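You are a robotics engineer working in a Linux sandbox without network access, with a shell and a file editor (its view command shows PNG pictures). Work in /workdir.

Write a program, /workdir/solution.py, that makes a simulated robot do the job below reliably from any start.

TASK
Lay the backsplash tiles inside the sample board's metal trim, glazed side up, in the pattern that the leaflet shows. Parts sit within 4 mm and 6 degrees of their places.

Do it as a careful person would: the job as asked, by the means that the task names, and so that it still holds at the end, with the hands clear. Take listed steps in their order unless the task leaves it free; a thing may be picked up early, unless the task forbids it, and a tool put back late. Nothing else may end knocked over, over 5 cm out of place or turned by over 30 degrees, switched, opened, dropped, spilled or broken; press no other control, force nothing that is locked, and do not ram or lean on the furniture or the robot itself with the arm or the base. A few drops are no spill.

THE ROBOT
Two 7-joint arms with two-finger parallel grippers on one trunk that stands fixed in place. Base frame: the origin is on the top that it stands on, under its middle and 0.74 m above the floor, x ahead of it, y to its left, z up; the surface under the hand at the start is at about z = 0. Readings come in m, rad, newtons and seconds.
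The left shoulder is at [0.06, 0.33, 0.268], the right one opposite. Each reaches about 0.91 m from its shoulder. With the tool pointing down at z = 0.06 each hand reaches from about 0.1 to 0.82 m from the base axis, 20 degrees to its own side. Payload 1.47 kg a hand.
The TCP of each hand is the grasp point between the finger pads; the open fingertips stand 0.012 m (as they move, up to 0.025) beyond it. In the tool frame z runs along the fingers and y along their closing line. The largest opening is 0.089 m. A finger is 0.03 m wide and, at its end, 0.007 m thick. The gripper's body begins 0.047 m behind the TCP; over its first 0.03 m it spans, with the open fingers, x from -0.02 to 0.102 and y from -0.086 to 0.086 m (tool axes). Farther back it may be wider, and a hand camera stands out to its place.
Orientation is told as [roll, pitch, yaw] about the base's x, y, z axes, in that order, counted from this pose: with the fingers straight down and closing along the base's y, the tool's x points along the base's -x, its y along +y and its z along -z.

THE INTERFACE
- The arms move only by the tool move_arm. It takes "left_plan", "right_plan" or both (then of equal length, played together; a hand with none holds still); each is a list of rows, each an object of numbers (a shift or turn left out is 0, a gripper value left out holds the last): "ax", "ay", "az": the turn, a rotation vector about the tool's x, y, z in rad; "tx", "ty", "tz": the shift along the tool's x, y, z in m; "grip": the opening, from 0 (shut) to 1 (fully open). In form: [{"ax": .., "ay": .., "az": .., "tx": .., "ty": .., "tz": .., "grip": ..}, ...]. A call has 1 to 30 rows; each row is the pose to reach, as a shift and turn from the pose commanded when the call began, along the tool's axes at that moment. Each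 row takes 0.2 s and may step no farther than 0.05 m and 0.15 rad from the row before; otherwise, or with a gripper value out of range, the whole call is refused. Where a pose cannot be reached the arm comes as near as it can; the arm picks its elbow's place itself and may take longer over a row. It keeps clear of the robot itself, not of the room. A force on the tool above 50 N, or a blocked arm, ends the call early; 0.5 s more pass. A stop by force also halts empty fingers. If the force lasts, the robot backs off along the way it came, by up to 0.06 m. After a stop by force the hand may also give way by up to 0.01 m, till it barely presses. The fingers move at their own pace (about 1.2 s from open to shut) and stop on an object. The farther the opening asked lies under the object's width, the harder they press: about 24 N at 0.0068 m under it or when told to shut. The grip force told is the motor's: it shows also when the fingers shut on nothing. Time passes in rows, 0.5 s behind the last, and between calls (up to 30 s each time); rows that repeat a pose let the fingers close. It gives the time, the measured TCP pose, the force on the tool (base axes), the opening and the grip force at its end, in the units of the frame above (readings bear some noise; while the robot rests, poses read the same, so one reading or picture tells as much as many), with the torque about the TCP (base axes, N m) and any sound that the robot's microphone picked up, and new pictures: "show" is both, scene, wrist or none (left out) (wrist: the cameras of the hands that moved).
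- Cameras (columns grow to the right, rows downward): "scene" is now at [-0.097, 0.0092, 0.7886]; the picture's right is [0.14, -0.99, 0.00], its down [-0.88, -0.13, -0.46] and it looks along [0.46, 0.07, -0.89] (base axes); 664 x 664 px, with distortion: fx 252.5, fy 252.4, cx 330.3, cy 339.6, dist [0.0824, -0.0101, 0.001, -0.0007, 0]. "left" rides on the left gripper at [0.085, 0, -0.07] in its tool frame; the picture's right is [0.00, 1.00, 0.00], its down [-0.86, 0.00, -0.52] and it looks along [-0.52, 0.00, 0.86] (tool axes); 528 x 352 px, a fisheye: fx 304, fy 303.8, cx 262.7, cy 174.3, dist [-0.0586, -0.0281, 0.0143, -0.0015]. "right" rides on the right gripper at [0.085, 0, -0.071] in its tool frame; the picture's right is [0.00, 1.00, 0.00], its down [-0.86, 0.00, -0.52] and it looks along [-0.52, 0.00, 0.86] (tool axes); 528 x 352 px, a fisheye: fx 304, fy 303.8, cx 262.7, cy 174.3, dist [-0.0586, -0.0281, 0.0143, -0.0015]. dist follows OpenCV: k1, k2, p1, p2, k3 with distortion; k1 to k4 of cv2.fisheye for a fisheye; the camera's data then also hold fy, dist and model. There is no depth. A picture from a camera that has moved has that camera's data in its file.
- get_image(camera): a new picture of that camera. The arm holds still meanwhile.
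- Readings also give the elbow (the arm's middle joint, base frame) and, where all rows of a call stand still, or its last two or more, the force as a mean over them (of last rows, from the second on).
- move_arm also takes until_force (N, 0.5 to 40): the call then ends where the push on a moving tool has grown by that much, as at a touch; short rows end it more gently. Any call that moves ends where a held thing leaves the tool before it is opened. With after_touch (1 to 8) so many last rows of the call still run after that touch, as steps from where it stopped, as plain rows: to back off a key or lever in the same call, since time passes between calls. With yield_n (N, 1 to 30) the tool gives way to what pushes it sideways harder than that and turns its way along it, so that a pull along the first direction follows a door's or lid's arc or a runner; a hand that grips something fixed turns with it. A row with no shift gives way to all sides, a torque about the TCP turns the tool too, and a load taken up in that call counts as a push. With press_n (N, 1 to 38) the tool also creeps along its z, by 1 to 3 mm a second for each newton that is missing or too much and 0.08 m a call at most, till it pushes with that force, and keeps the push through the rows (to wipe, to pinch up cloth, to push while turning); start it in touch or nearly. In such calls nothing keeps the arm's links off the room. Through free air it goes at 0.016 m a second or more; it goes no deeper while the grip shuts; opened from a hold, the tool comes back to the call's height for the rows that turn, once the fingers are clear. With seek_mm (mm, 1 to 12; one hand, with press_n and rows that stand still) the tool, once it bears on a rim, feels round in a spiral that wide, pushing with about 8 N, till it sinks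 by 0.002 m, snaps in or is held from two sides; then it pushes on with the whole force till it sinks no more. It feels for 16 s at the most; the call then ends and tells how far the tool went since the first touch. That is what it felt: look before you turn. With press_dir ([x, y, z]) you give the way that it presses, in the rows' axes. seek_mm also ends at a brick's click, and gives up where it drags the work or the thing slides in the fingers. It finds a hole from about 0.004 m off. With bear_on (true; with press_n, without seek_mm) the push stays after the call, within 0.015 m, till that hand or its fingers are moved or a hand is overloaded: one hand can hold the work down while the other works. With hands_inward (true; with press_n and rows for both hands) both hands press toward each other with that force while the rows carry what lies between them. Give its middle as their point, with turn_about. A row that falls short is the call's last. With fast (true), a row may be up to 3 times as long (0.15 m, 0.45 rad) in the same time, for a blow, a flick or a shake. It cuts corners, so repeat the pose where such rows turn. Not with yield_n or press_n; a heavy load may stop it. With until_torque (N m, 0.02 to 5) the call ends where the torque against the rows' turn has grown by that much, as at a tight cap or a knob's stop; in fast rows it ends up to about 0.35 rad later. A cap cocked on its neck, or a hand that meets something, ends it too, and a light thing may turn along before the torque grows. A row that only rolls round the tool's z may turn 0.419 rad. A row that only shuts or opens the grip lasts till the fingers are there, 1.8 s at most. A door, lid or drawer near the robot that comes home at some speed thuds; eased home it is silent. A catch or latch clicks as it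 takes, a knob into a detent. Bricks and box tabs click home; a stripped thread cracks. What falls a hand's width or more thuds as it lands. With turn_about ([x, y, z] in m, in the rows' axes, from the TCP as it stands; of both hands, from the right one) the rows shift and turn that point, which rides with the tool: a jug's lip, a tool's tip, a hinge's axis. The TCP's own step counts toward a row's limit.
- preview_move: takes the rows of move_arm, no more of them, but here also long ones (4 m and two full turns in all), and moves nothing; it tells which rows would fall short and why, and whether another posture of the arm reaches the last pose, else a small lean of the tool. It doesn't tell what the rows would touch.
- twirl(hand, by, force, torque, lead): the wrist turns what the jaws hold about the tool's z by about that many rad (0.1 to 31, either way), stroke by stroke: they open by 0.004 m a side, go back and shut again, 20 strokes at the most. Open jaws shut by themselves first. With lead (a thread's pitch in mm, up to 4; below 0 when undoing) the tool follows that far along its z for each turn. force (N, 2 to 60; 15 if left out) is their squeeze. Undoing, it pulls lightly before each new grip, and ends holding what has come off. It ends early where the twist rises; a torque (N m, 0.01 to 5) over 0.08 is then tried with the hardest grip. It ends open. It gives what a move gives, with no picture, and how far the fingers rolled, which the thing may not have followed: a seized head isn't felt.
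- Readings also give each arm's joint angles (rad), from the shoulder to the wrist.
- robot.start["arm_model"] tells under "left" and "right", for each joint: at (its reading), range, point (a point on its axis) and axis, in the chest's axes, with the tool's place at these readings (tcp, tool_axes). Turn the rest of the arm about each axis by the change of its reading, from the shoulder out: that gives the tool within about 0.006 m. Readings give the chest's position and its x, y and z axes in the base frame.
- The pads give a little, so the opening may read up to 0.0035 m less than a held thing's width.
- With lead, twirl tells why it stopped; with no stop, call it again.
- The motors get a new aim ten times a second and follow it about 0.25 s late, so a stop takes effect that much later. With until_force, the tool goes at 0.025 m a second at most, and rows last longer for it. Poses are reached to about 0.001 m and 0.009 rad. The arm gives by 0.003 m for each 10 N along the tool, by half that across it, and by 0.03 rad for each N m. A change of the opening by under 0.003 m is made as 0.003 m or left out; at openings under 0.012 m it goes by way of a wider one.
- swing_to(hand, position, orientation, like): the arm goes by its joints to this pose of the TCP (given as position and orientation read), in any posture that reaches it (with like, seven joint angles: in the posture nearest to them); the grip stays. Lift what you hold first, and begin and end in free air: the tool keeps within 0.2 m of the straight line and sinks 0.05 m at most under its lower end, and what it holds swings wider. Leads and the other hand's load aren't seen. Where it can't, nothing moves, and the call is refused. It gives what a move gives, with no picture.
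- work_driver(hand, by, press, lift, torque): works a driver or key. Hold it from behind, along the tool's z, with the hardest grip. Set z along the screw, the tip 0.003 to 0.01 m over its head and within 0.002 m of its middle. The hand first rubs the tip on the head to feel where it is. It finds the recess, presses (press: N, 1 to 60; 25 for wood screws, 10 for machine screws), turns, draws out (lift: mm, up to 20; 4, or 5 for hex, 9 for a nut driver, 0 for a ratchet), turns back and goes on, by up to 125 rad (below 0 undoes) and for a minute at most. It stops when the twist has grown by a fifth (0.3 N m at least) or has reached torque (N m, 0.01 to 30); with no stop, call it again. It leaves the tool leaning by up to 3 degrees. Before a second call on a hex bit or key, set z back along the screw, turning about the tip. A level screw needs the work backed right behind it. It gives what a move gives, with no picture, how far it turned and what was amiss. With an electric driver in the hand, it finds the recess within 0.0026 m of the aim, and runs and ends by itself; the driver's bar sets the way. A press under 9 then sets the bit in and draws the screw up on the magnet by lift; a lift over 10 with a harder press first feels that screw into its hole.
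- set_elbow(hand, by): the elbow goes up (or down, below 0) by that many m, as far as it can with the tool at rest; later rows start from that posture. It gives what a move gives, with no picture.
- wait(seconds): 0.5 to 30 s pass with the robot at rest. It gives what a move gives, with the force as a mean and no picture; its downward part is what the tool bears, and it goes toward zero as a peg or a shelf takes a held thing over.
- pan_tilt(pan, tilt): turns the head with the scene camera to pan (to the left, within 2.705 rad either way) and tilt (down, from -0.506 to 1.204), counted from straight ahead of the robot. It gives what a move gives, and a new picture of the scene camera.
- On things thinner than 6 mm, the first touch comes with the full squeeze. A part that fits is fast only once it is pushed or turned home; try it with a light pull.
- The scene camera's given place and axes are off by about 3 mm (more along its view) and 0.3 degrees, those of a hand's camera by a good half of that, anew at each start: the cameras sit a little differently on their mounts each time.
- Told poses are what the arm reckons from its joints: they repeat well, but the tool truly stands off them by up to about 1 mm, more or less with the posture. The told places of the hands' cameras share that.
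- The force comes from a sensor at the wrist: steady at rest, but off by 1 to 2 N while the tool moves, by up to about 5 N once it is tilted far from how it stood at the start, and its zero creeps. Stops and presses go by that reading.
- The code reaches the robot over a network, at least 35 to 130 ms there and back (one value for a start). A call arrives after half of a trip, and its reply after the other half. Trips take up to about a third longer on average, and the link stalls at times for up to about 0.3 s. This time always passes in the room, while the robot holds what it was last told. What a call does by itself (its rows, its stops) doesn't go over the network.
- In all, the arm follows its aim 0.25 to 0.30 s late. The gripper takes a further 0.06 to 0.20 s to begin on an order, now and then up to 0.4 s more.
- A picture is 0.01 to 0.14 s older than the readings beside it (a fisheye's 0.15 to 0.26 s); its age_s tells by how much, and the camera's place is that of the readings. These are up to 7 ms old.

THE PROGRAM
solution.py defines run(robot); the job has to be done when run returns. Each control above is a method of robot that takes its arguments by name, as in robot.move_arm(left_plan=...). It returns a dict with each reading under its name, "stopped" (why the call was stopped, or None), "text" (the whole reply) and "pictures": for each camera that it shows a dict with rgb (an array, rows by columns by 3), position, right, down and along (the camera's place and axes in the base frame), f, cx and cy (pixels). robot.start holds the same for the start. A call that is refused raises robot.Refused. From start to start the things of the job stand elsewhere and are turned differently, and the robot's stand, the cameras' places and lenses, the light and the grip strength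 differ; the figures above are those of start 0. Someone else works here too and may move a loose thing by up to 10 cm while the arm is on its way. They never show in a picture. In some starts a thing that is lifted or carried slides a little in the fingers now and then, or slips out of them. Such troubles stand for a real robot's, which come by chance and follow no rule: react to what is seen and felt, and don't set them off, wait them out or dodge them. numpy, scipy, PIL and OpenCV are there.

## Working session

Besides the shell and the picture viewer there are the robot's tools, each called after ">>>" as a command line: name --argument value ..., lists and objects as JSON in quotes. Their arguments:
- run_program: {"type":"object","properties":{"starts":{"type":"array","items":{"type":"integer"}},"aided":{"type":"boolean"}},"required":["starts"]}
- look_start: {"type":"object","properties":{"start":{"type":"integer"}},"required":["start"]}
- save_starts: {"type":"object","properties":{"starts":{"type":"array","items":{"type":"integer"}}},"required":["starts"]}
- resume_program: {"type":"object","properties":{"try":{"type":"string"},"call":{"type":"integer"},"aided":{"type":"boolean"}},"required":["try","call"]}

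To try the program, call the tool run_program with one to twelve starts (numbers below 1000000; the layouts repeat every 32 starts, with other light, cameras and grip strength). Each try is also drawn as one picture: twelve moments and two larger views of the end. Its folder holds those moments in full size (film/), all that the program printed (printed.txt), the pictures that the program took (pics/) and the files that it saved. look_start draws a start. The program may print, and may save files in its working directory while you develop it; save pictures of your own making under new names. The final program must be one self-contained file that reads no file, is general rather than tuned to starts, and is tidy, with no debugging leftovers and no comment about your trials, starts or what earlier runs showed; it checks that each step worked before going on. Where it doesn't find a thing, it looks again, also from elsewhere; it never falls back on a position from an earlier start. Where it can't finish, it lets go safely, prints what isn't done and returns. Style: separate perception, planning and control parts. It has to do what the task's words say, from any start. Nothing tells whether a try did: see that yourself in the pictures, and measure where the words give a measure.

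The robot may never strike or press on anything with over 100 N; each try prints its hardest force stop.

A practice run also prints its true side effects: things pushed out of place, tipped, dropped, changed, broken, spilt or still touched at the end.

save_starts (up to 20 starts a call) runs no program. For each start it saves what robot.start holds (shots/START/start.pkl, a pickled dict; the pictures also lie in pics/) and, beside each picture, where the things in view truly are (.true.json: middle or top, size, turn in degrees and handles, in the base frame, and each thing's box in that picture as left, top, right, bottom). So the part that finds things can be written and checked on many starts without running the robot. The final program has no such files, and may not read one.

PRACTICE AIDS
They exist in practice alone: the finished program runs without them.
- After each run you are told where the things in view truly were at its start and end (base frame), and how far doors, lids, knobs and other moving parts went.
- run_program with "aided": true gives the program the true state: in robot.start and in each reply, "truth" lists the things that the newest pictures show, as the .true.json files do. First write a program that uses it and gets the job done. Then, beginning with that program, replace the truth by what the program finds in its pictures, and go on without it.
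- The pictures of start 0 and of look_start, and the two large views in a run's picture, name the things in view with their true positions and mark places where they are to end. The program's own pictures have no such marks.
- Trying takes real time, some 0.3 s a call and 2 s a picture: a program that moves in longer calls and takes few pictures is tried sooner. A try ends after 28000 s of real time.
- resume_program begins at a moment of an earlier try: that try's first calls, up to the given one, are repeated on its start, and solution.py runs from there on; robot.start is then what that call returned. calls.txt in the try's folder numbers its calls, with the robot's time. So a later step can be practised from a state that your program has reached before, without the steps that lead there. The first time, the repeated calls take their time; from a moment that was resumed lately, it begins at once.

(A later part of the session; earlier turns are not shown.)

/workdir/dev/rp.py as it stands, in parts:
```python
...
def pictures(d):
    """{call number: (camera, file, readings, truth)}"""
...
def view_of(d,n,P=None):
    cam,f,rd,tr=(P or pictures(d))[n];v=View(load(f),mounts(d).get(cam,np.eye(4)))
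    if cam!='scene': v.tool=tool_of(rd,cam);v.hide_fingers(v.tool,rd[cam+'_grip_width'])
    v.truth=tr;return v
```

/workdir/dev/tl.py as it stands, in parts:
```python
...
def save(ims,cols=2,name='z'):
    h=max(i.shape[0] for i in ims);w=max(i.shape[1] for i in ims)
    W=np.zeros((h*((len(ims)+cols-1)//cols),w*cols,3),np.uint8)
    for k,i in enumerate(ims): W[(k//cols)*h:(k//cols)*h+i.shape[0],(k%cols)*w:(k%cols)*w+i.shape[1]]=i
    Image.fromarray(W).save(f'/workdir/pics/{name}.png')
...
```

```bash
cd /workdir && cat dev/p3a_paths.py dev/x_log.py dev/tr.py dev/rp.py dev/tl.py
```

```text
# ----------------------------------------------------------------------------
# Planning: reach and paths
# ----------------------------------------------------------------------------

NEAREST = 0.205
FARTHEST = 0.72
WRIST_RANGE = 2.85
TRAVEL_HEIGHT = 0.10
SKIMMING_HEIGHT = 0.065
STAGING_RADIUS = 0.23
OTHER_ARM_RADIUS = 0.185

# Points on the outside of the gripper's body, its camera and the wrist, in the tool's frame.
HAND = np.vstack([at_height(rim_points(outline, 0.025), z) for outline, z in (
    (box(-0.02, -0.086, 0.02, 0.086), -0.047), (box(0.02, -0.025, 0.104, 0.025), -0.047),
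    (box(-0.02, -0.05, 0.02, 0.05), 0.0), (box(-0.045, -0.06, 0.11, 0.06), -0.1),
    (disc((0, 0), 0.065), -0.16), (disc((0, 0), 0.075), -0.22))])


class Chain:
    """An arm's kinematic chain."""

    def __init__(self, model, chest):
        self.angles = np.array(model["at"])
        self.points = np.vstack([model["point"], model["tcp"]]) + chest
        self.axes = np.array(model["axis"])
        self.base = self.points[0, :2]
        self.shoulder = np.append(self.base, self.points[1, 2])
        self.side = np.sign(self.base[1])
        self.housing = -0.055 * self.side * self.axes[1]

    def bones(self, angles):
        """The line through the arm's foot, its joints, the shoulder's housing and the TCP."""
        moved, line = np.eye(4), [np.append(self.base, 0.0)]
        for point, axis, change in zip(self.points, self.axes, np.asarray(angles) - self.angles):
            line.append(apply(moved, point + (self.housing if len(line) == 2 else 0)))
            moved = moved @ frame(point, axis / np.linalg.norm(axis) * change) @ frame(-point)
        return np.array(line + [apply(moved, self.points[-1])])

    def swivel(self, angles):
        """How far the elbow is turned from its highest place, about the line from the shoulder to the wrist."""
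        bones = self.bones(angles)
        wrist, elbow = bones[6] - self.shoulder, bones[4] - self.shoulder
        aside = np.cross((0, 0, 1.0), wrist)
        upward = np.cross(wrist, aside) / np.linalg.norm(wrist)
        return float(np.arctan2(elbow @ aside, elbow @ upward))

    def polar(self, point):
        x, y = point[:2] - self.base
        return float(np.hypot(x, y)), float(np.arctan2(y, x))

    def from_other_arm(self, point):
        return np.linalg.norm(point[..., :2] - self.base * [1, -1], axis=-1)

    def spin(self, tool):
        """How far the wrist is turned from where the camera faces away from the arm's foot."""
        return wrap(heading_and_lean(tool)[0] - self.polar(tool[:3, 3])[1])

    def pose_at(self, radius, bearing, z, spin=0.0):
        x, y = self.base + radius * np.array([np.cos(bearing), np.sin(bearing)])
        return hand_pose((x, y, z), bearing + spin)

    def pose_over(self, point, z, spin=0.0):
        return self.pose_at(*self.polar(point), z, spin)

    def plain_posture(self, tool):
        sense = np.sign(self.axes[0, 2])
        return [float(sense * self.polar(tool[:3, 3])[1]), 0.0, 0.0, 1.8, 0.0, 1.3, float(-sense * self.spin(tool))]

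    def reaches(self, tool, margin=0.0):
        return (NEAREST + margin < self.polar(tool[:3, 3])[0] < FARTHEST - margin
                and self.from_other_arm(tool[:3, 3]) > OTHER_ARM_RADIUS + margin
                and abs(self.spin(tool)) < WRIST_RANGE - 10 * margin)

    def lean_needed(self, point):
        """How far the hand has to lean away from the arm's foot for its tip to get to a point."""
        short = NEAREST + 0.01 - self.polar(point)[0]
        return min(0.5, 0.1 + 4.5 * short) if short > 0 else 0.0

    @property
    def rest(self):
        return self.pose_at(0.30, 0.6 * self.side, 0.33)

    def crossing(self, start, goal, bend=0.0):
        """A path that keeps off the arm's foot, and the wrist off its limit. "bend" draws it inward, or ahead."""
        least = min(0.225, self.polar(start[:3, 3])[0], self.polar(goal[:3, 3])[0])
        poses = []
        for share in np.linspace(0, 1, 17)[1:]:
            bulge = bend * np.sin(np.pi * share) ** 0.5
            point = start[:3, 3] + share * (goal[:3, 3] - start[:3, 3]) + (max(0.0, -bulge), 0, 0)
            radius, bearing = self.polar(point)
            radius = max(least, radius - max(0.0, bulge))
            spin = self.spin(start) + share * (self.spin(goal) - self.spin(start))
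            lean = heading_and_lean(start)[1] * (1 - share) + heading_and_lean(goal)[1] * share
            poses.append(hand_pose(self.pose_at(radius, bearing, point[2])[:3, 3], bearing + spin, lean))
        return poses


def raised(pose, z):
    return shifted(pose, (0, 0, max(0.0, z - pose[2, 3])))


def hand_room(scene, tool, body=HAND):
    """How far the hand keeps from the leaflet, the trunk and what stands beyond the table's sides."""
    points = apply(tool, body)
    x, y, z = apply(inverse(scene.leaflet), points).T
    leaflet = np.max([z * np.sin(LEAFLET_LEAN) - y * np.cos(LEAFLET_LEAN), np.abs(x) - LEAFLET_WIDTH / 2,
                      z - LEAFLET_LENGTH * np.cos(LEAFLET_LEAN), y - LEAFLET_DEPTH], axis=0)
    trunk = np.hypot(*points[:, :2].T) - np.where(points[:, 2] < 0.05, TRUNK_FOOT_RADIUS, TRUNK_RADIUS)
    beyond = 0.15 - outside_by(scene.table, points)
    return float(min(leaflet.min(), trunk.min(), beyond.min()))


def headroom(solids, tool):
    """How far the gripper's body keeps from the low things under it."""
    points = apply(tool, HAND[HAND[:, 2] < 0])
    return min(np.maximum(outside_by(solid.outline, points), points[:, 2] - solid.top).min() for solid in solids)


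def loaded_hand(kind, held):
    """The hand's points together with those of the tile that it holds."""
    return np.vstack([HAND, apply(held, at_height(rim_points(KINDS[kind].outline, 0.02), -THICKNESS))])


def route(chain, scene, start, goal, height=TRAVEL_HEIGHT, body=HAND):
    """The legs of a free path: up, across and down. None if there is none."""
    def near_foot(pose):
        return chain.polar(pose[:3, 3])[0] < NEAREST - 0.01

    def above(pose, z):
        return raised(pose, SKIMMING_HEIGHT if near_foot(pose) else z)

    def staged(pose, z):
        radius, bearing = chain.polar(pose[:3, 3])
        outward = (STAGING_RADIUS - radius) * near_foot(pose)
        for turn in np.array([0.0, -0.4, -0.8]) * np.sign(bearing):
            way = np.array([np.cos(bearing + turn), np.sin(bearing + turn), 0]) / np.cos(turn / 2)
            stage = shifted(raised(pose, z), outward * way)
            if hand_room(scene, stage, body) > 0.02:
                break
        return stage

    needed = min(0.02, hand_room(scene, start, body), hand_room(scene, goal, body)) - 0.003
    for z, bend in ((height, 0.0), (height, 0.07), (height, -0.07), (height, 0.15), (height + 0.1, 0.15), (0.33, 0.1)):
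        crossing = chain.crossing(staged(start, z), staged(goal, z), bend)
        if all(hand_room(scene, pose, body) > needed for pose in crossing):
            up, over = above(start, z), above(goal, z)
            legs = [[up], [staged(start, z), *crossing, over], [goal]]
            return legs[int(up[2, 3] < start[2, 3] + 0.003):2 + int(over[2, 3] > goal[2, 3])]
    return None


def lookouts(chain, scene, point, z):
    """Poses from which the hand's camera sees a point of the table well."""
    radius, bearing = chain.polar(point)
    spins = ((0, 0), (0, 1.3), (0, -1.3), (0.03, 2.5), (0.03, -2.5), (0.08, 2.7), (0.08, -2.7))
    for (up, aside), (back, spin) in product(((0, 0), (0.05, 0.08), (0.07, 0), (0.1, 0.16)), spins):
        reach = np.clip(radius - back, STAGING_RADIUS, FARTHEST - 0.04)
        pose = chain.pose_at(reach, bearing - np.sign(bearing) * aside / reach, z + up, spin)
        x, y, depth = apply(inverse(pose), (*point[:2], 0.0)) - HAND_CAMERA
        in_sight = -1.1 < x / depth < -0.1 and abs(y) < 0.8 * depth
        if in_sight and hand_room(scene, pose) > 0.015 and chain.from_other_arm(pose[:3, 3]) > OTHER_ARM_RADIUS + 0.03:
            yield pose


def divide(start, legs, step, turn, rest=False):
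    """Evenly spaced poses along each leg of a path, no farther apart than the step and the turn."""
    poses = []
    for leg in legs:
        line = [start, *leg]
        lengths = np.cumsum([0.0] + [max(np.linalg.norm(b[:3, 3] - a[:3, 3]) / step,
                                         np.linalg.norm(turn_between(a, b)) / turn, 1e-9)
                                     for a, b in zip(line, leg)])
        marks = np.linspace(0, lengths[-1], int(lengths[-1]) + 2)[1:]
        for place in np.interp(marks, lengths, np.arange(len(line))):
            index = min(int(place), len(leg) - 1)
            poses.append(blend(line[index], line[index + 1], place - index))
        start = leg[-1]
        poses += [start] * rest
    return poses




# ---- development log (not part of the final program)
import json as _json, time as _time, traceback as _tb
_LOG, _TXT = [], []
def _d(p): return 'None' if p is None else '(%.1f %.1f %.1f | %.2f t%.1f)'%(*(p[:3,3]*1000),np.degrees(yaw_of(p)),np.degrees(tilt_of(p)))
def _f(p): return 'None' if p is None else str((p[:3,3]*1000).round(1))+str(np.degrees(Rotation.from_matrix(p[:3,:3]).as_rotvec()).round(1))
def _say(*a): _TXT.append(' '.join(map(str,a)))
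def _fmt(x):
    if isinstance(x,Tile): return f'{x.kind}{_d(x.pose)}q{x.quality:.2f}'
    if isinstance(x,np.ndarray): return _d(x) if x.shape==(4,4) else str(x.round(4))
    if isinstance(x,Arm): return x.name
    if isinstance(x,Carry): return f'Carry {x.side} {_fmt(x.tile)} hold{_d(x.grasp.hold)} o{x.grasp.opening:.3f} c{x.grasp.cost:.2f} to{_d(x.target)} slot {x.slot}'
    if isinstance(x,Drag): return f'Drag {x.side} {_fmt(x.tile)} touch{_d(x.touch)} by {x.shift.round(4)}'
    if isinstance(x,Fit): return f'Fit{_d(x.pose)} mount {_f(x.mount)} q{x.quality:.2f}'
    if isinstance(x,(View,Scene)): return '.'
    if isinstance(x,(list,tuple)): return '['+', '.join(map(_fmt,x))+']' if not (x and isinstance(x[0],Solid)) else '.'
    return str(x)
_depth=[0]
def _trace(owner,name,args=True):
    f=owner[name] if isinstance(owner,dict) else getattr(owner,name)
    def g(*a,**k):
        shown=' '.join(_fmt(x) for x in a if not isinstance(x,Job)) if args else ''
        if not isinstance(owner,dict): _say(' '*_depth[0]+name,shown)
        _depth[0]+=1
        try: r=f(*a,**k)
        finally: _depth[0]-=1
        if isinstance(owner,dict): _say(' '*_depth[0]+name,shown,'->',_fmt(r))
        elif r is not None: _say(' '*_depth[0]+'->',_fmt(r))
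        return r
    if isinstance(owner,dict): owner[name]=g
    else: setattr(owner,name,g)
for _n in 'fill carry drag pick insert seat set_down set_aside lose search peek check_board move_board calibrate feels_laid'.split(): _trace(Job,_n)
for _n in 'calibrate_hand find_board find_leaflet find_table choose_tiles refit_board'.split(): _trace(globals(),_n,False)
for _n in ('refit_held',): _trace(globals(),_n)
_ep=entry_pose
def entry_pose(sc,slot,bl):
    r=_ep(sc,slot,bl);_say(' '*_depth[0]+'entry',((r-slot_pose(PATTERN[slot]))[:2,3]*1000).round(1),'after',[((b-slot_pose(PATTERN[slot]))[:3,3]*1000).round(1) for b in bl[-1:]]);return r
_rl=refit_laid
def _o(slot,p): return 'None' if p is None else '%.1f,%.1f,%.1f'%(*((p-slot_pose(PATTERN[slot]))[:2,3]*1000),np.degrees(wrap(yaw_of(p)-PATTERN[slot].yaw,np.pi/2)))
def refit_laid(v,sc,slot,sh):
    r=_rl(v,sc,slot,sh);_say(' '*_depth[0]+('laid' if sh>0.002 else 'neighbour'),slot,_o(slot,sc.laid[slot]),'->',_o(slot,r));return r
_update=Job.update
def _upd(self,view,tile,*a,**k):
    b=tile.pose; f=locate_tile(view,tile.kind,tile.pose,self.scene.supports(tile),*(a or (k.get('shift',0.009),k.get('turn',0.12))))
    if f.quality>LEAST_QUALITY: tile.pose=f.pose
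    _say(' '*_depth[0]+'update',tile.kind,_d(b),'->',_fmt(f),'on board',_d(inverse(self.scene.board)@f.pose) if self.scene.on_board(f) else '');return f.quality>LEAST_QUALITY
Job.update=_upd
_settle=Arm.settle
def _st(self,pose,*a,**k):
    n=len(_LOG);e=inverse(pose)@self.pose;_settle(self,pose,*a,**k);_say(' '*_depth[0]+'settle',len(_LOG)-n,_f(e),'->',_f(inverse(pose)@self.pose))
Arm.settle=_st
_call=Link.call
def _lcall(self,name,**k):
    _q=self.readings.get(k.get('hand','')+'_joint angles');_t=self.readings['time_s']
    try: r=_call(self,name,**k)
    except self.robot.Refused as e:
        _LOG.append({'name':name,'refused':str(e)});_say(' '*_depth[0]+f'#{len(_LOG)} REFUSED',name,e);raise
    _LOG.append({'name':name,'args':k,'reply':{a:b for a,b in r.items() if a not in('pictures',)}})
    if name=='preview_move' and 'every row is in reach' not in r['text']: _say(' '*_depth[0]+f'#{len(_LOG)} preview:',r['text'][:300])
    if name in('set_elbow','swing_to'): _say(' '*_depth[0]+f'#{len(_LOG)}',name,k['hand'],_q,'->',r[k['hand']+'_joint angles'],'%.1fs'%(r['time_s']-_t),r['text'][:60].replace('\n',' '))
    if name=='get_image': _say(' '*_depth[0]+f'#{len(_LOG)} picture',k['camera'],'t',self.readings['time_s'])
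    if r.get('stopped') or 'press_n' in k or 'sound' in str(r.keys()):
        h='left' if 'left_plan' in k else 'right'
        _say(' '*_depth[0]+f'#{len(_LOG)} stop:',r.get('stopped'),r.get(h+'_position'),'F',r.get(h+'_wrist_force'),'T',r.get(h+'_wrist_torque'),'w',r.get(h+'_grip_width'),[ (a,b) for a,b in r.items() if 'sound' in a])
    return r
Link.call=_lcall
_run=run
def run(robot):
    np.set_printoptions(suppress=True,linewidth=200)
    try: _run(robot)
    except Exception: print(_tb.format_exc()[-900:])
    finally:
        open('trace.txt','w').write('\n'.join(_TXT)+'\n');_json.dump(_LOG,open('log.json','w'),default=lambda o:np.asarray(o).tolist())
        import pickle as _p; _p.dump(robot.start,open('start.pkl','wb'))
    c=lambda w:sum(l.strip().startswith(w) for l in _TXT)
    print({w:c(w) for w in('carry','drag','set_down','lose','check_board','feels_laid')},'blocked',sum('after [a' in l for l in _TXT),'stops',sum('stop:' in l for l in _TXT))
"""tr.py run_dir [from] [to]: short trace"""
import sys,re,itertools
L=open(sys.argv[1]+'/trace.txt').read().splitlines();out=[]
for l in L:
    s=l.strip()
    if s.startswith(('entry [','neighbour','settle','refit_','insert','seat','pick','-> (','-> [(','-> .','[ 0','[-0','find_','calibrate','-> True')) or ' picture ' in s: continue
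    l=re.sub(r'stopped in row.*tool got','touch',l);l=re.sub(r'#\d+ preview: (\w+) hand would fall short:.*?\(row \d+: ([^;]*);.*',r'preview \1 \2',l)
    l=re.sub(r' t0\.0|on board $| o0\.\d+','',l);l=re.sub(r'(carry|drag) \w+ (Carry|Drag)',r'\2',l)
    out.append(l[:170])
out=[(k if (n:=len(list(g)))==1 else f'{k} x{n}') for k,g in itertools.groupby(out)]
print('\n'.join(out[int(sys.argv[2]) if len(sys.argv)>2 else 0:int(sys.argv[3]) if len(sys.argv)>3 else None]))
from tl import *
import re
def pictures(d):
    """{call number: (camera, file, readings, truth)}"""
    L=json.load(open(d+'/log.json'));fs=sorted(f for f in glob.glob(d+'/pics/*.png') if '/000_' not in f)
    rd=dict(pickle.load(open(d+'/start.pkl','rb')));out={};k=0
    for i,c in enumerate(L,1):
        r=c.get('reply',{})
        if 'left_position' in r or 'right_position' in r: rd={**rd,**r}
        if c['name'] in('get_image','pan_tilt') and 'reply' in c:
            out[i]=(c['args'].get('camera','scene'),fs[k],rd,r.get('truth'));k+=1
    return out
def mounts(d):
    M={};side=None
    for l in open(d+'/trace.txt'):
        if l.startswith('calibrate '): side=l.split()[1]
        m=re.search(r'calibrate_hand.*mount \[(.*?)\]\[(.*?)\]',l)
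        if m: M[side]=frame(np.array(m[1].split(),float)/1000,np.radians(np.array(m[2].split(),float)))
    return M
def tool_of(rd,s): return frame(rd[s+'_position'],Rotation.from_euler('xyz',rd[s+'_orientation']).as_matrix()@TOOL_DOWN)
def view_of(d,n,P=None):
    cam,f,rd,tr=(P or pictures(d))[n];v=View(load(f),mounts(d).get(cam,np.eye(4)))
    if cam!='scene': v.tool=tool_of(rd,cam);v.hide_fingers(v.tool,rd[cam+'_grip_width'])
    v.truth=tr;return v
from sol import *
import sol, glob, pickle, json
from cam import load
from truth import truth
from PIL import Image
np.set_printoptions(precision=2,suppress=True,linewidth=160)
CAM_IN_TOOL=frame((0.085,0,-0.0705),np.array([[0,1,0],[-0.856,0,-0.517],[-0.517,0,0.856]]).T)
def wview(f,opening=0.0887,mount=np.eye(4)):
    v=View(load(f) if isinstance(f,str) else f,mount); v.tool=v.told@inverse(CAM_IN_TOOL); v.hide_fingers(v.tool,opening); return v
def draw(v,items,scale=2,mount=np.eye(4),mask=True):
    im=cv2.resize(v.rgb.astype(np.uint8),None,fx=scale,fy=scale,interpolation=cv2.INTER_CUBIC)
    if mask:
        cs,_=cv2.findContours(cv2.resize(v.hidden,None,fx=scale,fy=scale,interpolation=cv2.INTER_NEAREST),cv2.RETR_LIST,cv2.CHAIN_APPROX_NONE); cv2.drawContours(im,cs,-1,(0,90,255),1)
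    for edges,pose in items:
        s=EdgeSamples(v,v.pose@mount,v.hidden,list(enumerate(edges)),pose,2)
        sc,_=s.match(np.zeros(len(s.points)),1.0)
        for p,q in zip(s.pixels,sc):
            x,y=np.round((p+0.5)*scale-0.5).astype(int); cv2.circle(im,(int(x),int(y)),1,(0,255,0) if q>0.4 else (255,0,0),-1)
    return im
def save(ims,cols=2,name='z'):
    h=max(i.shape[0] for i in ims);w=max(i.shape[1] for i in ims)
    W=np.zeros((h*((len(ims)+cols-1)//cols),w*cols,3),np.uint8)
    for k,i in enumerate(ims): W[(k//cols)*h:(k//cols)*h+i.shape[0],(k%cols)*w:(k%cols)*w+i.shape[1]]=i
    Image.fromarray(W).save(f'/workdir/pics/{name}.png')
def desc(p): return '(%.1f %.1f %.1f | %.2f tilt %.2f)'%(*(p[:3,3]*1000),np.degrees(yaw_of(p)),np.degrees(tilt_of(p)))
def mdesc(m): return str(m[:3,3]*1000)+str(np.degrees(Rotation.from_matrix(m[:3,:3]).as_rotvec()))
def edge_res(views,edges,fit):
    R={}
    for v in views:
        s=EdgeSamples(v,v.pose@fit.mount,v.hidden,list(enumerate(edges)),fit.pose,4)
        if not len(s.points): continue
        sc,mi=s.match(np.zeros(len(s.points)),1.5)
        inw=np.array([edges[e].inward for e in s.edge])
        g=((v.project(apply(fit.pose,s.points+1e-3*inw),v.pose@fit.mount)-s.pixels)*s.normal).sum(1)
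        for e in set(s.edge):
            k=(s.edge==e)&(sc>0.3)
            if k.sum()>3: R.setdefault(int(e),[]).append(round(float(np.median(mi[k]/g[k])),2))
    return dict(sorted(R.items()))
```

```bash
cd /workdir && grep -n "^fill 7" -A60 keep/r15/12/trace.txt | cut -c1-220 | head -90; grep -n choose_tiles keep/r15/12/trace.txt | cut -c1-900
```

```text
319:fill 7
320- #291 set_elbow right [-0.171, -0.653, -0.297, 2.286, -0.182, 1.482, 0.206] -> [-0.419, -0.623, -0.124, 2.292, -0.075, 1.463, 0.087] 1.2s time_s: 406.4 left_position: [0.3071, 0.4986, 0.331] left_or
321- carry left Carry left white(352.1 262.3 12.0 | 96.68 t0.0)q0.97 hold(0.0 0.0 18.6 | -90.00 t0.0) o0.063 c0.00 to(190.4 -36.8 32.0 | 85.36 t0.0) slot 7
322-  pick left white(352.1 262.3 12.0 | 96.68 t0.0)q0.97 [(0.0 0.0 18.6 | -90.00 t0.0), 0.063, 0.0]
323-   #294 picture left t 409.7
324-   update white (352.1 262.3 12.0 | 96.68 t0.0) -> white(353.4 263.1 12.0 | 96.01 t0.0)q0.89 on board 
325-   #295 stop: stopped in row 9 (left hand): the force on the tool changed by as much as was asked; the commanded pose now lies on the row's line, as far along as the tool got [0.3535, 0.2638, 0.0325] F [0.5, -0.4, -0
326-   #297 picture left t 413.7
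327-   update white (353.4 263.1 12.0 | 96.01 t0.0) -> white(353.2 262.8 12.0 | 96.05 t0.0)q0.89 on board 
328- carry left Carry left white(353.2 262.8 12.0 | 96.05 t0.0)q0.97 hold(0.0 12.0 18.6 | -90.00 t0.0) o0.063 c0.18 to(190.4 -36.8 32.0 | 85.36 t0.0) slot 7
329-  pick left white(353.2 262.8 12.0 | 96.05 t0.0)q0.97 [(0.0 12.0 18.6 | -90.00 t0.0), 0.063, 0.18]
330-   #300 picture left t 415.9
331-   update white (353.2 262.8 12.0 | 96.05 t0.0) -> white(353.2 262.9 12.0 | 95.96 t0.0)q0.96 on board 
332-   #301 stop: stopped in row 9 (left hand): the force on the tool changed by as much as was asked; the commanded pose now lies on the row's line, as far along as the tool got [0.3413, 0.262, 0.032] F [0.3, -0.1, 0.4]
333-   #303 picture left t 419.9
334-   update white (353.2 262.9 12.0 | 95.96 t0.0) -> white(353.0 263.0 12.0 | 95.98 t0.0)q0.88 on board 
335- carry left Carry left white(353.0 263.0 12.0 | 95.98 t0.0)q0.97 hold(0.0 -12.0 18.6 | -90.00 t0.0) o0.063 c0.18 to(190.4 -36.8 32.0 | 85.36 t0.0) slot 7
336-  pick left white(353.0 263.0 12.0 | 95.98 t0.0)q0.97 [(0.0 -12.0 18.6 | -90.00 t0.0), 0.063, 0.18]
337-   #306 picture left t 422.1
338-   update white (353.0 263.0 12.0 | 95.98 t0.0) -> white(353.2 262.7 12.0 | 96.00 t0.0)q0.90 on board 
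339-   #307 stop: stopped in row 9 (left hand): the force on the tool changed by as much as was asked; the commanded pose now lies on the row's line, as far along as the tool got [0.3652, 0.2638, 0.0321] F [0.6, -0.3, 0.
340-   #309 picture left t 426.2
341-   update white (353.2 262.7 12.0 | 96.00 t0.0) -> white(353.2 262.9 12.0 | 95.98 t0.0)q0.90 on board 
342- carry left Carry left white(353.2 262.9 12.0 | 95.98 t0.0)q0.97 hold(0.0 24.0 18.6 | -90.00 t0.0) o0.063 c0.36 to(190.4 -36.8 32.0 | 85.36 t0.0) slot 7
343-  pick left white(353.2 262.9 12.0 | 95.98 t0.0)q0.97 [(0.0 24.0 18.6 | -90.00 t0.0), 0.063, 0.36]
344-   #312 picture left t 428.5
345-   update white (353.2 262.9 12.0 | 95.98 t0.0) -> white(353.2 262.9 12.0 | 96.00 t0.0)q0.95 on board 
346-   #313 stop: stopped in row 9 (left hand): the force on the tool changed by as much as was asked; the commanded pose now lies on the row's line, as far along as the tool got [0.3301, 0.2604, 0.0321] F [0.3, 0.2, 0.3
347-   #315 picture left t 432.5
348-   update white (353.2 262.9 12.0 | 96.00 t0.0) -> white(353.0 263.0 12.0 | 96.06 t0.0)q0.86 on board 
349- carry left Carry left white(353.0 263.0 12.0 | 96.06 t0.0)q0.97 hold(0.0 -24.0 18.6 | -90.00 t0.0) o0.063 c0.36 to(190.4 -36.8 32.0 | 85.36 t0.0) slot 7
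350-  pick left white(353.0 263.0 12.0 | 96.06 t0.0)q0.97 [(0.0 -24.0 18.6 | -90.00 t0.0), 0.063, 0.36]
351-   #318 picture left t 434.9
352-   update white (353.0 263.0 12.0 | 96.06 t0.0) -> white(353.3 263.0 12.0 | 95.99 t0.0)q0.73 on board 
353-   #319 stop: stopped in row 9 (left hand): the force on the tool changed by as much as was asked; the commanded pose now lies on the row's line, as far along as the tool got [0.3769, 0.2662, 0.0324] F [0.5, 0.0, -0.
354-   #321 picture left t 439.1
355-   update white (353.3 263.0 12.0 | 95.99 t0.0) -> white(353.5 262.9 12.0 | 95.98 t0.0)q0.81 on board 
356- carry left Carry left white(353.5 262.9 12.0 | 95.98 t0.0)q0.97 hold(0.0 0.0 18.6 | 90.00 t0.0) o0.063 c0.00 to(190.4 -36.8 32.0 | 85.36 t0.0) slot 7
357-  pick left white(353.5 262.9 12.0 | 95.98 t0.0)q0.97 [(0.0 0.0 18.6 | 90.00 t0.0), 0.063, 0.0]
358-   #324 picture left t 445.9
359-   update white (353.5 262.9 12.0 | 95.98 t0.0) -> white(352.9 264.0 12.0 | 96.17 t0.0)q0.92 on board 
360-   #325 stop: stopped in row 9 (left hand): the force on the tool changed by as much as was asked; the commanded pose now lies on the row's line, as far along as the tool got [0.3533, 0.2638, 0.0322] F [-0.1, -0.5, 0
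361-   #327 picture left t 449.9
362-   update white (352.9 264.0 12.0 | 96.17 t0.0) -> white(352.7 263.9 12.0 | 96.13 t0.0)q0.89 on board 
363- carry left Carry left white(352.7 263.9 12.0 | 96.13 t0.0)q0.97 hold(0.0 12.0 18.6 | 90.00 t0.0) o0.063 c0.18 to(190.4 -36.8 32.0 | 85.36 t0.0) slot 7
364-  pick left white(352.7 263.9 12.0 | 96.13 t0.0)q0.97 [(0.0 12.0 18.6 | 90.00 t0.0), 0.063, 0.18]
365-   #330 picture left t 452.2
366-   update white (352.7 263.9 12.0 | 96.13 t0.0) -> white(353.4 263.7 12.0 | 96.07 t0.0)q0.88 on board 
367-   #331 stop: stopped in row 9 (left hand): the force on the tool changed by as much as was asked; the commanded pose now lies on the row's line, as far along as the tool got [0.3418, 0.2623, 0.0323] F [0.2, -0.4, 0.
368-   #333 picture left t 456.5
369-   update white (353.4 263.7 12.0 | 96.07 t0.0) -> white(352.8 264.0 12.0 | 96.00 t0.0)q0.91 on board 
370- carry left Carry left white(352.8 264.0 12.0 | 96.00 t0.0)q0.97 hold(0.0 -12.0 18.6 | 90.00 t0.0) o0.063 c0.18 to(190.4 -36.8 32.0 | 85.36 t0.0) slot 7
371-  pick left white(352.8 264.0 12.0 | 96.00 t0.0)q0.97 [(0.0 -12.0 18.6 | 90.00 t0.0), 0.063, 0.18]
372-   #336 picture left t 458.7
373-   update white (352.8 264.0 12.0 | 96.00 t0.0) -> white(353.2 264.1 12.0 | 96.22 t0.0)q0.91 on board 
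374-   #337 stop: stopped in row 9 (left hand): the force on the tool changed by as much as was asked; the commanded pose now lies on the row's line, as far along as the tool got [0.3655, 0.2647, 0.032] F [0.0, -0.4, 0.3
375-   #339 picture left t 462.8
376-   update white (353.2 264.1 12.0 | 96.22 t0.0) -> white(352.8 263.9 12.0 | 96.21 t0.0)q0.91 on board 
377- carry left Carry left white(352.8 263.9 12.0 | 96.21 t0.0)q0.97 hold(0.0 24.0 18.6 | 90.00 t0.0) o0.063 c0.36 to(190.4 -36.8 32.0 | 85.36 t0.0) slot 7
378-  pick left white(352.8 263.9 12.0 | 96.21 t0.0)q0.97 [(0.0 24.0 18.6 | 90.00 t0.0), 0.063, 0.36]
379-   #342 picture left t 465.1
34:choose_tiles  -> [white(401.7 -152.2 12.0 | 162.63 t0.0)q0.98, white(368.9 -332.2 12.0 | 79.59 t0.0)q0.97, white(352.1 262.3 12.0 | 96.68 t0.0)q0.97, white(439.2 97.6 12.0 | 156.38 t0.0)q0.95, liner(344.6 361.1 12.0 | 75.48 t0.0)q0.94, flower(417.5 -34.9 12.0 | 15.39 t0.0)q0.93, liner(343.1 -456.9 12.0 | 83.75 t0.0)q0.91, yellow(510.0 296.3 12.0 | -88.68 t0.0)q0.90, yellow(606.3 -354.3 12.0 | 52.22 t0.0)q0.90, green(202.9 312.5 12.0 | -113.50 t0.0)q0.86, green(217.5 -232.7 12.0 | -66.85 t0.0)q0.86]
63:    choose_tiles  -> [green(213.7 98.5 32.0 | -84.09 t0.0)q0.76]
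126:    choose_tiles  -> []
130:    choose_tiles  -> []
134:    choose_tiles  -> []
139:    choose_tiles  -> []
144:    choose_tiles  -> []
149:    choose_tiles  -> []
153:    choose_tiles  -> []
158:    choose_tiles  -> []
163:    choose_tiles  -> []
167:    choose_tiles  -> []
171:    choose_tiles  -> []
175:    choose_tiles  -> [liner(200.0 -164.2 12.0 | 84.82 t0.0)q0.57]
241:    choose_tiles  -> [white(400.1 -153.8 12.0 | 163.40 t0.0)q0.95]
```

```bash
cd /workdir && python3 dev/tr.py keep/r15/6 | grep -n "" | sed -n 1,130p | cut -c1-200
```

```text
1:#2 swing_to left [-0.937, -0.496, 0.574, 2.168, 0.265, 1.405, 2.679] -> [-0.559, -0.611, -0.028, 2.293, -0.017, 1.461, 0.021] 3.8s time_s: 4.8 left_position: [0.3072, 0.4
2:#4 swing_to right [0.654, -0.201, 0.024, 2.039, 0.005, 1.3, -2.463] -> [-0.581, -0.611, -0.016, 2.293, -0.003, 1.459, 0.005] 3.6s time_s: 9.4 left_position: [0.3073, 0.49
3: #9 set_elbow left [-0.271, -0.963, 0.862, 2.608, 0.693, 1.349, 0.963] -> [0.553, -0.611, 0.197, 2.66, 0.127, 1.086, 1.482] 1.6s time_s: 14.6 left_position: [0.2707, 0.12
4:#16 set_elbow left [0.012, -0.688, -0.419, 2.279, -0.264, 1.51, 0.291] -> [-0.098, -0.66, -0.347, 2.283, -0.213, 1.494, 0.241] 1.0s time_s: 28.4 left_position: [0.3083, 0
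5:#24 set_elbow right [0.36, -0.827, -0.616, 2.265, -0.443, 1.599, 0.497] -> [-0.187, -0.649, -0.288, 2.29, -0.18, 1.482, 0.195] 1.4s time_s: 47.2 left_position: [0.3083, 0
6:choose_tiles  -> [white(326.3 -268.8 12.0 | 72.82)q0.97, white(492.7 -110.5 12.0 | 93.70)q0.97, liner(406.9 572.5 12.0 | 149.04)q0.97, liner(420.0 -384.6 12.0 | 114.45)q0
7:fill 0
8: Carry right green(274.7 -153.6 12.0 | 153.83)q0.87 hold(0.0 -16.0 18.6 | -90.00) c0.00 to(299.2 0.3 32.0 | 90.65) slot 0
9:   update green (274.7 -153.6 12.0 | 153.83) -> green(274.5 -153.1 12.0 | 153.38)q0.72 
10:   #51 stop: touch [0.3181, -0.0013, 0.0567] F [-0.6, -1.0, 1.1] T [0.11, -0.03, -0.01] w 0.0 []
11:   laid 0 0.0,0.0,0.2 -> -1.3,-3.2,-0.1
12:   peek [ 0.2985 -0.0004  0.    ] 0.14
13:   laid 0 0.0,0.0,0.2 -> -0.2,-0.7,-0.3
14:fill 1
15: #58 set_elbow right [-0.134, -0.658, -0.326, 2.286, -0.201, 1.487, 0.227] -> [-0.302, -0.63, -0.211, 2.29, -0.127, 1.471, 0.143] 1.1s time_s: 88.0 left_position: [0.3083
16: #59 set_elbow left [-0.098, -0.661, -0.347, 2.283, -0.213, 1.494, 0.243] -> [-0.29, -0.628, -0.216, 2.288, -0.129, 1.473, 0.148] 1.1s time_s: 89.1 left_position: [0.3083
17: Carry left yellow(599.5 383.4 12.0 | -66.53)q0.89 hold(0.0 -16.0 18.6 | 90.00) c0.00 to(248.2 -0.5 32.0 | -89.38) slot 1
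18:   update yellow (599.5 383.4 12.0 | -66.53) -> yellow(600.4 381.1 12.0 | -67.46)q0.89 
19:  #66 stop: stopped in row 11 (left hand): the held thing left the tool; the commanded pose is now the measured one [0.4381, 0.2196, 0.0792] F [0.1, 0.8, -0.4] T [-0.12, 
20:  lose yellow(600.4 381.1 12.0 | -67.46)q0.89 [0.4531 0.2251 0.0603]
21:   search yellow [0.4531 0.2251 0.0603]
22:    peek [0.4531 0.2251 0.0603] 0.2
23:    choose_tiles  -> [] x2
24:    peek [0.3 0. ] 0.22
25:    choose_tiles  -> []
26:    peek [0.2 0.2] 0.22
27:    choose_tiles  -> []
28:    peek [ 0.2 -0.2] 0.22
29:     #84 set_elbow right [0.428, -0.932, 0.258, 2.758, 0.216, 1.306, -0.223] -> [0.585, -0.908, 0.131, 2.761, 0.11, 1.286, -0.113] 1.1s time_s: 122.8 left_position: [0.30
30:    choose_tiles  -> []
31:    peek [0.45 0.35] 0.22
32:     #87 set_elbow right [-0.117, -0.665, -0.337, 2.29, -0.209, 1.485, 0.23] -> [-0.298, -0.632, -0.211, 2.292, -0.127, 1.466, 0.141] 1.1s time_s: 127.3 left_position: [0
33:    choose_tiles  -> []
34:    peek [ 0.45 -0.35] 0.22
35:    choose_tiles  -> []
36:    peek [0.15 0.5 ] 0.22
37:     #98 set_elbow left [-0.579, -0.976, -0.405, 2.747, -0.335, 1.342, 0.346] -> [-0.834, -0.913, -0.206, 2.758, -0.164, 1.292, 0.166] 1.2s time_s: 140.0 left_position: [
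38:    choose_tiles  -> []
39:    peek [ 0.15 -0.5 ] 0.22
40:     #103 set_elbow right [-0.323, -1.089, -0.579, 2.73, -0.51, 1.438, -0.766] -> [-0.852, -0.911, -0.19, 2.758, -0.154, 1.286, -1.147] 1.3s time_s: 145.8 left_position: 
41:    choose_tiles  -> []
42:    peek [0.5 0. ] 0.22
43:     #107 set_elbow right [-0.11, 0.4, 0.89, 1.71, -0.332, 1.189, 0.227] -> [0.023, 0.349, 0.721, 1.714, -0.246, 1.173, 0.166] 1.1s time_s: 151.3 left_position: [0.3079, 
44:    choose_tiles  -> []
45:    peek [0.6 0.5] 0.22
46:    choose_tiles  -> []
47:    peek [ 0.6 -0.5] 0.22
48:    choose_tiles  -> []
49:    peek [0.05 0.15] 0.22
50:     #120 set_elbow left [0.141, -1.677, 0.784, 2.641, 0.888, 2.016, 1.398] -> [1.421, -0.908, 0.168, 2.759, 0.136, 1.288, 2.358] 2.0s time_s: 172.2 left_position: [0.047
51:    choose_tiles  -> []
52:    peek [ 0.05 -0.15] 0.22
53:     #123 set_elbow left [0.991, -1.281, -0.744, 2.203, -0.785, 1.981, 0.958] -> [-0.276, -0.634, -0.232, 2.293, -0.136, 1.47, 0.152] 2.0s time_s: 178.3 left_position: [0
54:     #126 set_elbow right [0.065, -1.738, 0.773, 2.628, 0.908, 2.087, 1.344] -> [1.496, -0.899, 0.099, 2.761, 0.086, 1.281, 2.41] 2.1s time_s: 184.3 left_position: [0.306
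55:    choose_tiles  -> []
56:   -> False
57: Drag right yellow(628.5 -238.0 12.0 | -76.60)q0.92 touch(617.8 -243.6 36.4 | -81.13) by [-0.0278 -0.0416]
58:  peek [ 0.6285 -0.238   0.012 ] 0.14 right
59:   #131 set_elbow right [2.234, -1.107, -1.613, 1.777, -1.121, 1.438, -1.833] -> [2.772, -0.401, -2.546, 1.855, -0.267, 0.962, -2.316] 1.7s time_s: 193.4 left_position: [
60:  update yellow (628.5 -238.0 12.0 | -76.60) -> yellow(625.5 -239.9 12.0 | -76.23)q0.87 
61:  #135 set_elbow right [2.69, -0.635, -2.452, 1.831, -0.524, 0.864, 1.904] -> [3.012, -0.532, -2.829, 1.85, -0.225, 0.791, 1.712] 1.2s time_s: 202.8 left_position: [0.306
62:  #136 stop: touch [0.6145, -0.2457, 0.0363] F [0.1, 0.0, 0.3] T [0.02, 0.0, -0.01] w 0.0 []
63:  #137 stop: None [0.5896, -0.2853, 0.0364] F [2.1, 1.6, 5.5] T [0.08, 0.05, 0.0] w 0.0 []
64:  peek [ 0.6003 -0.2797  0.012 ] 0.14 right
65:   #139 set_elbow right [2.59, -0.52, -2.456, 1.972, -0.452, 0.806, 1.817] -> [2.731, -0.473, -2.615, 1.981, -0.333, 0.775, 1.737] 1.1s time_s: 210.9 left_position: [0.30
66:   #141 set_elbow right [1.998, 0.667, -2.763, 2.285, 0.23, 1.491, -0.265] -> [2.173, 0.63, -2.882, 2.285, 0.152, 1.473, -0.176] 1.1s time_s: 215.4 left_position: [0.3068
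67:   #142 swing_to right [2.173, 0.63, -2.882, 2.285, 0.152, 1.473, -0.176] -> [-0.583, -0.607, -0.014, 2.29, -0.007, 1.463, 0.009] 4.6s time_s: 220.0 left_position: [0.306
68:  update yellow (600.3 -279.7 12.0 | -76.23) -> yellow(599.6 -280.7 12.0 | -76.33)q0.91 
69: Carry right yellow(599.6 -280.7 12.0 | -76.33)q0.92 hold(0.0 -16.0 18.6 | 90.00) c0.00 to(248.2 -0.5 32.0 | -89.38) slot 1
70:   update yellow (599.6 -280.7 12.0 | -76.33) -> yellow(599.9 -280.8 12.0 | -76.34)q0.85 
71:   #165 stop: touch [0.2325, -0.0019, 0.0565] F [0.1, -0.3, 0.2] T [0.07, 0.02, -0.01] w 0.0 []
72:   laid 1 -0.9,0.3,-0.1 -> 0.1,-0.4,0.2
73:fill 2
74: Carry right liner(420.0 -384.6 12.0 | 114.45)q0.93 hold(0.0 0.0 20.7 | -90.00) c0.00 to(273.4 36.9 32.0 | -89.27) slot 2
75:   update liner (420.0 -384.6 12.0 | 114.45) -> liner(415.3 -378.2 12.0 | 114.00)q0.06 
76:   lose liner(420.0 -384.6 12.0 | 114.45)q0.93 [ 0.42   -0.3846  0.012 ]
77:    search liner [ 0.42   -0.3846  0.012 ]
78:     peek [ 0.42   -0.3846  0.012 ] 0.2
79:     choose_tiles  -> [liner(340.9 -355.5 12.0 | 115.13)q0.66]
80: Carry right liner(340.9 -355.5 12.0 | 115.13)q0.66 hold(0.0 0.0 20.7 | -90.00) c0.00 to(273.4 36.9 32.0 | 90.73) slot 2
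81:   update liner (340.9 -355.5 12.0 | 115.13) -> liner(342.4 -355.0 12.0 | 114.33)q0.71 
82:   update white (326.3 -268.8 12.0 | 72.82) -> white(325.7 -269.5 12.0 | 72.89)q0.89 
83:   #194 stop: touch [0.2736, 0.0349, 0.0566] F [-0.1, -0.4, 0.9] T [0.08, -0.01, 0.01] w 0.0 []
84:   laid 2 -1.1,-0.3,0.0 -> 0.7,-0.3,-0.2
85:fill 3
86: Carry right white(492.7 -110.5 12.0 | 93.70)q0.97 hold(0.0 0.0 18.6 | -90.00) c0.00 to(247.7 74.2 32.0 | 90.66) slot 3
87:   update white (492.7 -110.5 12.0 | 93.70) -> white(491.7 -111.5 12.0 | 93.67)q0.87 
88:   #214 stop: touch [0.2458, 0.0724, 0.0566] F [-0.1, -0.5, 0.7] T [0.05, 0.02, 0.0] w 0.0 []
89:   laid 3 -1.0,0.6,0.0 -> -1.2,0.3,0.3
90:fill 4
91: Carry right white(325.7 -269.5 12.0 | 72.89)q0.97 hold(0.0 0.0 18.6 | -90.00) c0.00 to(322.0 100.7 32.0 | -179.28) slot 4
92:   update white (325.7 -269.5 12.0 | 72.89) -> white(326.3 -269.9 12.0 | 72.50)q0.91 
93:   #239 stop: touch [0.3263, 0.0996, 0.0567] F [0.2, -0.6, 0.4] T [0.11, 0.04, -0.01] w 0.0 []
94:   laid 4 -1.2,-1.0,0.2 -> -0.7,-0.7,0.0
95:fill 5
96: Carry left flower(495.4 138.7 12.0 | 83.43)q0.89 hold(0.0 0.0 18.6 | -90.00) c0.00 to(271.4 125.2 32.0 | 90.71) slot 5
97:   update flower (495.4 138.7 12.0 | 83.43) -> flower(494.3 137.5 12.0 | 79.85)q0.80 
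98:  set_aside left flower(494.3 137.5 12.0 | 79.85)q0.89 (4.1 -0.3 13.0 | -90.03 t5.6) (494.3 137.5 12.0 | 79.85)
99:   set_down left flower(494.3 137.5 12.0 | 79.85)q0.89 (4.1 -0.3 13.0 | -90.03 t5.6) (494.3 137.5 12.0 | 79.85)
100:    #252 stop: touch [0.4925, 0.1377, 0.0326] F [-0.3, 0.7, 0.7] T [-0.08, -0.03, -0.02] w 0.0489 []
101:    update flower (495.4 137.6 12.0 | 79.96) -> flower(489.4 139.5 12.0 | 79.52)q0.83 
102:  check_board 
103:   peek [0.2745 0.0548 0.    ] 0.17
104:   laid 0 -0.7,-1.3,0.1 -> -0.3,-1.5,0.3
105:   laid 1 -0.5,-0.6,0.2 -> -0.4,0.5,0.3
106:   laid 2 0.2,-0.3,-0.1 -> 0.2,-0.3,-0.1
107:   laid 3 -1.1,0.5,0.4 -> -0.8,0.4,0.3
108:   laid 4 -0.9,-0.8,0.1 -> -0.5,-0.8,-0.0
109: Carry left flower(489.4 139.5 12.0 | 79.52)q0.89 hold(0.0 0.0 18.6 | 180.00) c0.00 to(273.7 124.6 32.0 | 90.63) slot 5
110:   update flower (489.4 139.5 12.0 | 79.52) -> flower(490.5 138.9 12.0 | 79.92)q0.88 
111:   #280 stop: touch [0.2738, 0.1235, 0.0563] F [-0.1, 0.2, 0.0] T [-0.05, -0.03, -0.02] w 0.0 []
112:   laid 5 -1.0,-0.7,-0.1 -> -1.3,-0.8,-0.2
113:fill 6
114: Carry left white(477.2 247.0 12.0 | 99.32)q0.91 hold(0.0 0.0 18.6 | -90.00) c0.00 to(223.4 149.3 32.0 | 0.53) slot 6
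115:   update white (477.2 247.0 12.0 | 99.32) -> white(477.2 245.4 12.0 | 99.12)q0.00 
116:   lose white(477.2 247.0 12.0 | 99.32)q0.91 [0.4772 0.247  0.012 ]
117:    search white [0.4772 0.247  0.012 ]
118:     peek [0.4772 0.247  0.012 ] 0.2
119:     choose_tiles  -> []
120:     choose_tiles  -> [yellow(485.0 246.2 12.0 | -62.89)q0.93, white(276.0 113.7 44.0 | -0.29)q0.69]
121: Carry left white(276.0 113.7 44.0 | -0.29)q0.69 hold(0.0 0.0 18.6 | -90.00) c0.00 to(223.4 149.3 32.0 | 0.53) slot 6
122:   update white (276.0 113.7 44.0 | -0.29) -> white(272.7 119.1 44.0 | -0.86)q0.08 on board (-5.7 1.0 44.0 | -91.39)
123:   lose white(276.0 113.7 44.0 | -0.29)q0.69 [0.276  0.1137 0.044 ]
124:    search white [0.276  0.1137 0.044 ]
125:     peek [0.276  0.1137 0.044 ] 0.2
126:     choose_tiles  -> []
127:     choose_tiles  -> [white(539.0 271.1 12.0 | 70.01)q0.55]
128: Drag left white(539.0 271.1 12.0 | 70.01)q0.55 touch(537.6 271.6 36.4 | 83.01) by [-0.0185  0.0077]
129:  peek [0.539  0.2711 0.012 ] 0.14 left
130:  update white (539.0 271.1 12.0 | 70.01) -> white(547.3 264.2 12.0 | 74.42)q0.12 
```

```bash
cd /workdir/dev && python3 - <<'E'
from rp import *
ims=[]
P=pictures('../keep/r15/12')
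ims.append(view_of('../keep/r15/12',294,P).rgb.astype(np.uint8))
ims.append(view_of('../keep/r15/12',324,P).rgb.astype(np.uint8))
P=pictures('../keep/r15/6')
ks=sorted(P)
print([ (k,P[k][0]) for k in ks if 60<k<100])
for k in [k for k in ks if 66<k<95 and P[k][0]=='left'][:4]: ims.append(view_of('../keep/r15/6',k,P).rgb.astype(np.uint8))
save(ims,2)
E
```

```text
[(62, 'left'), (70, 'left'), (72, 'scene'), (73, 'left'), (74, 'right'), (77, 'left'), (80, 'left'), (85, 'right'), (90, 'left'), (94, 'right'), (99, 'left')]
```

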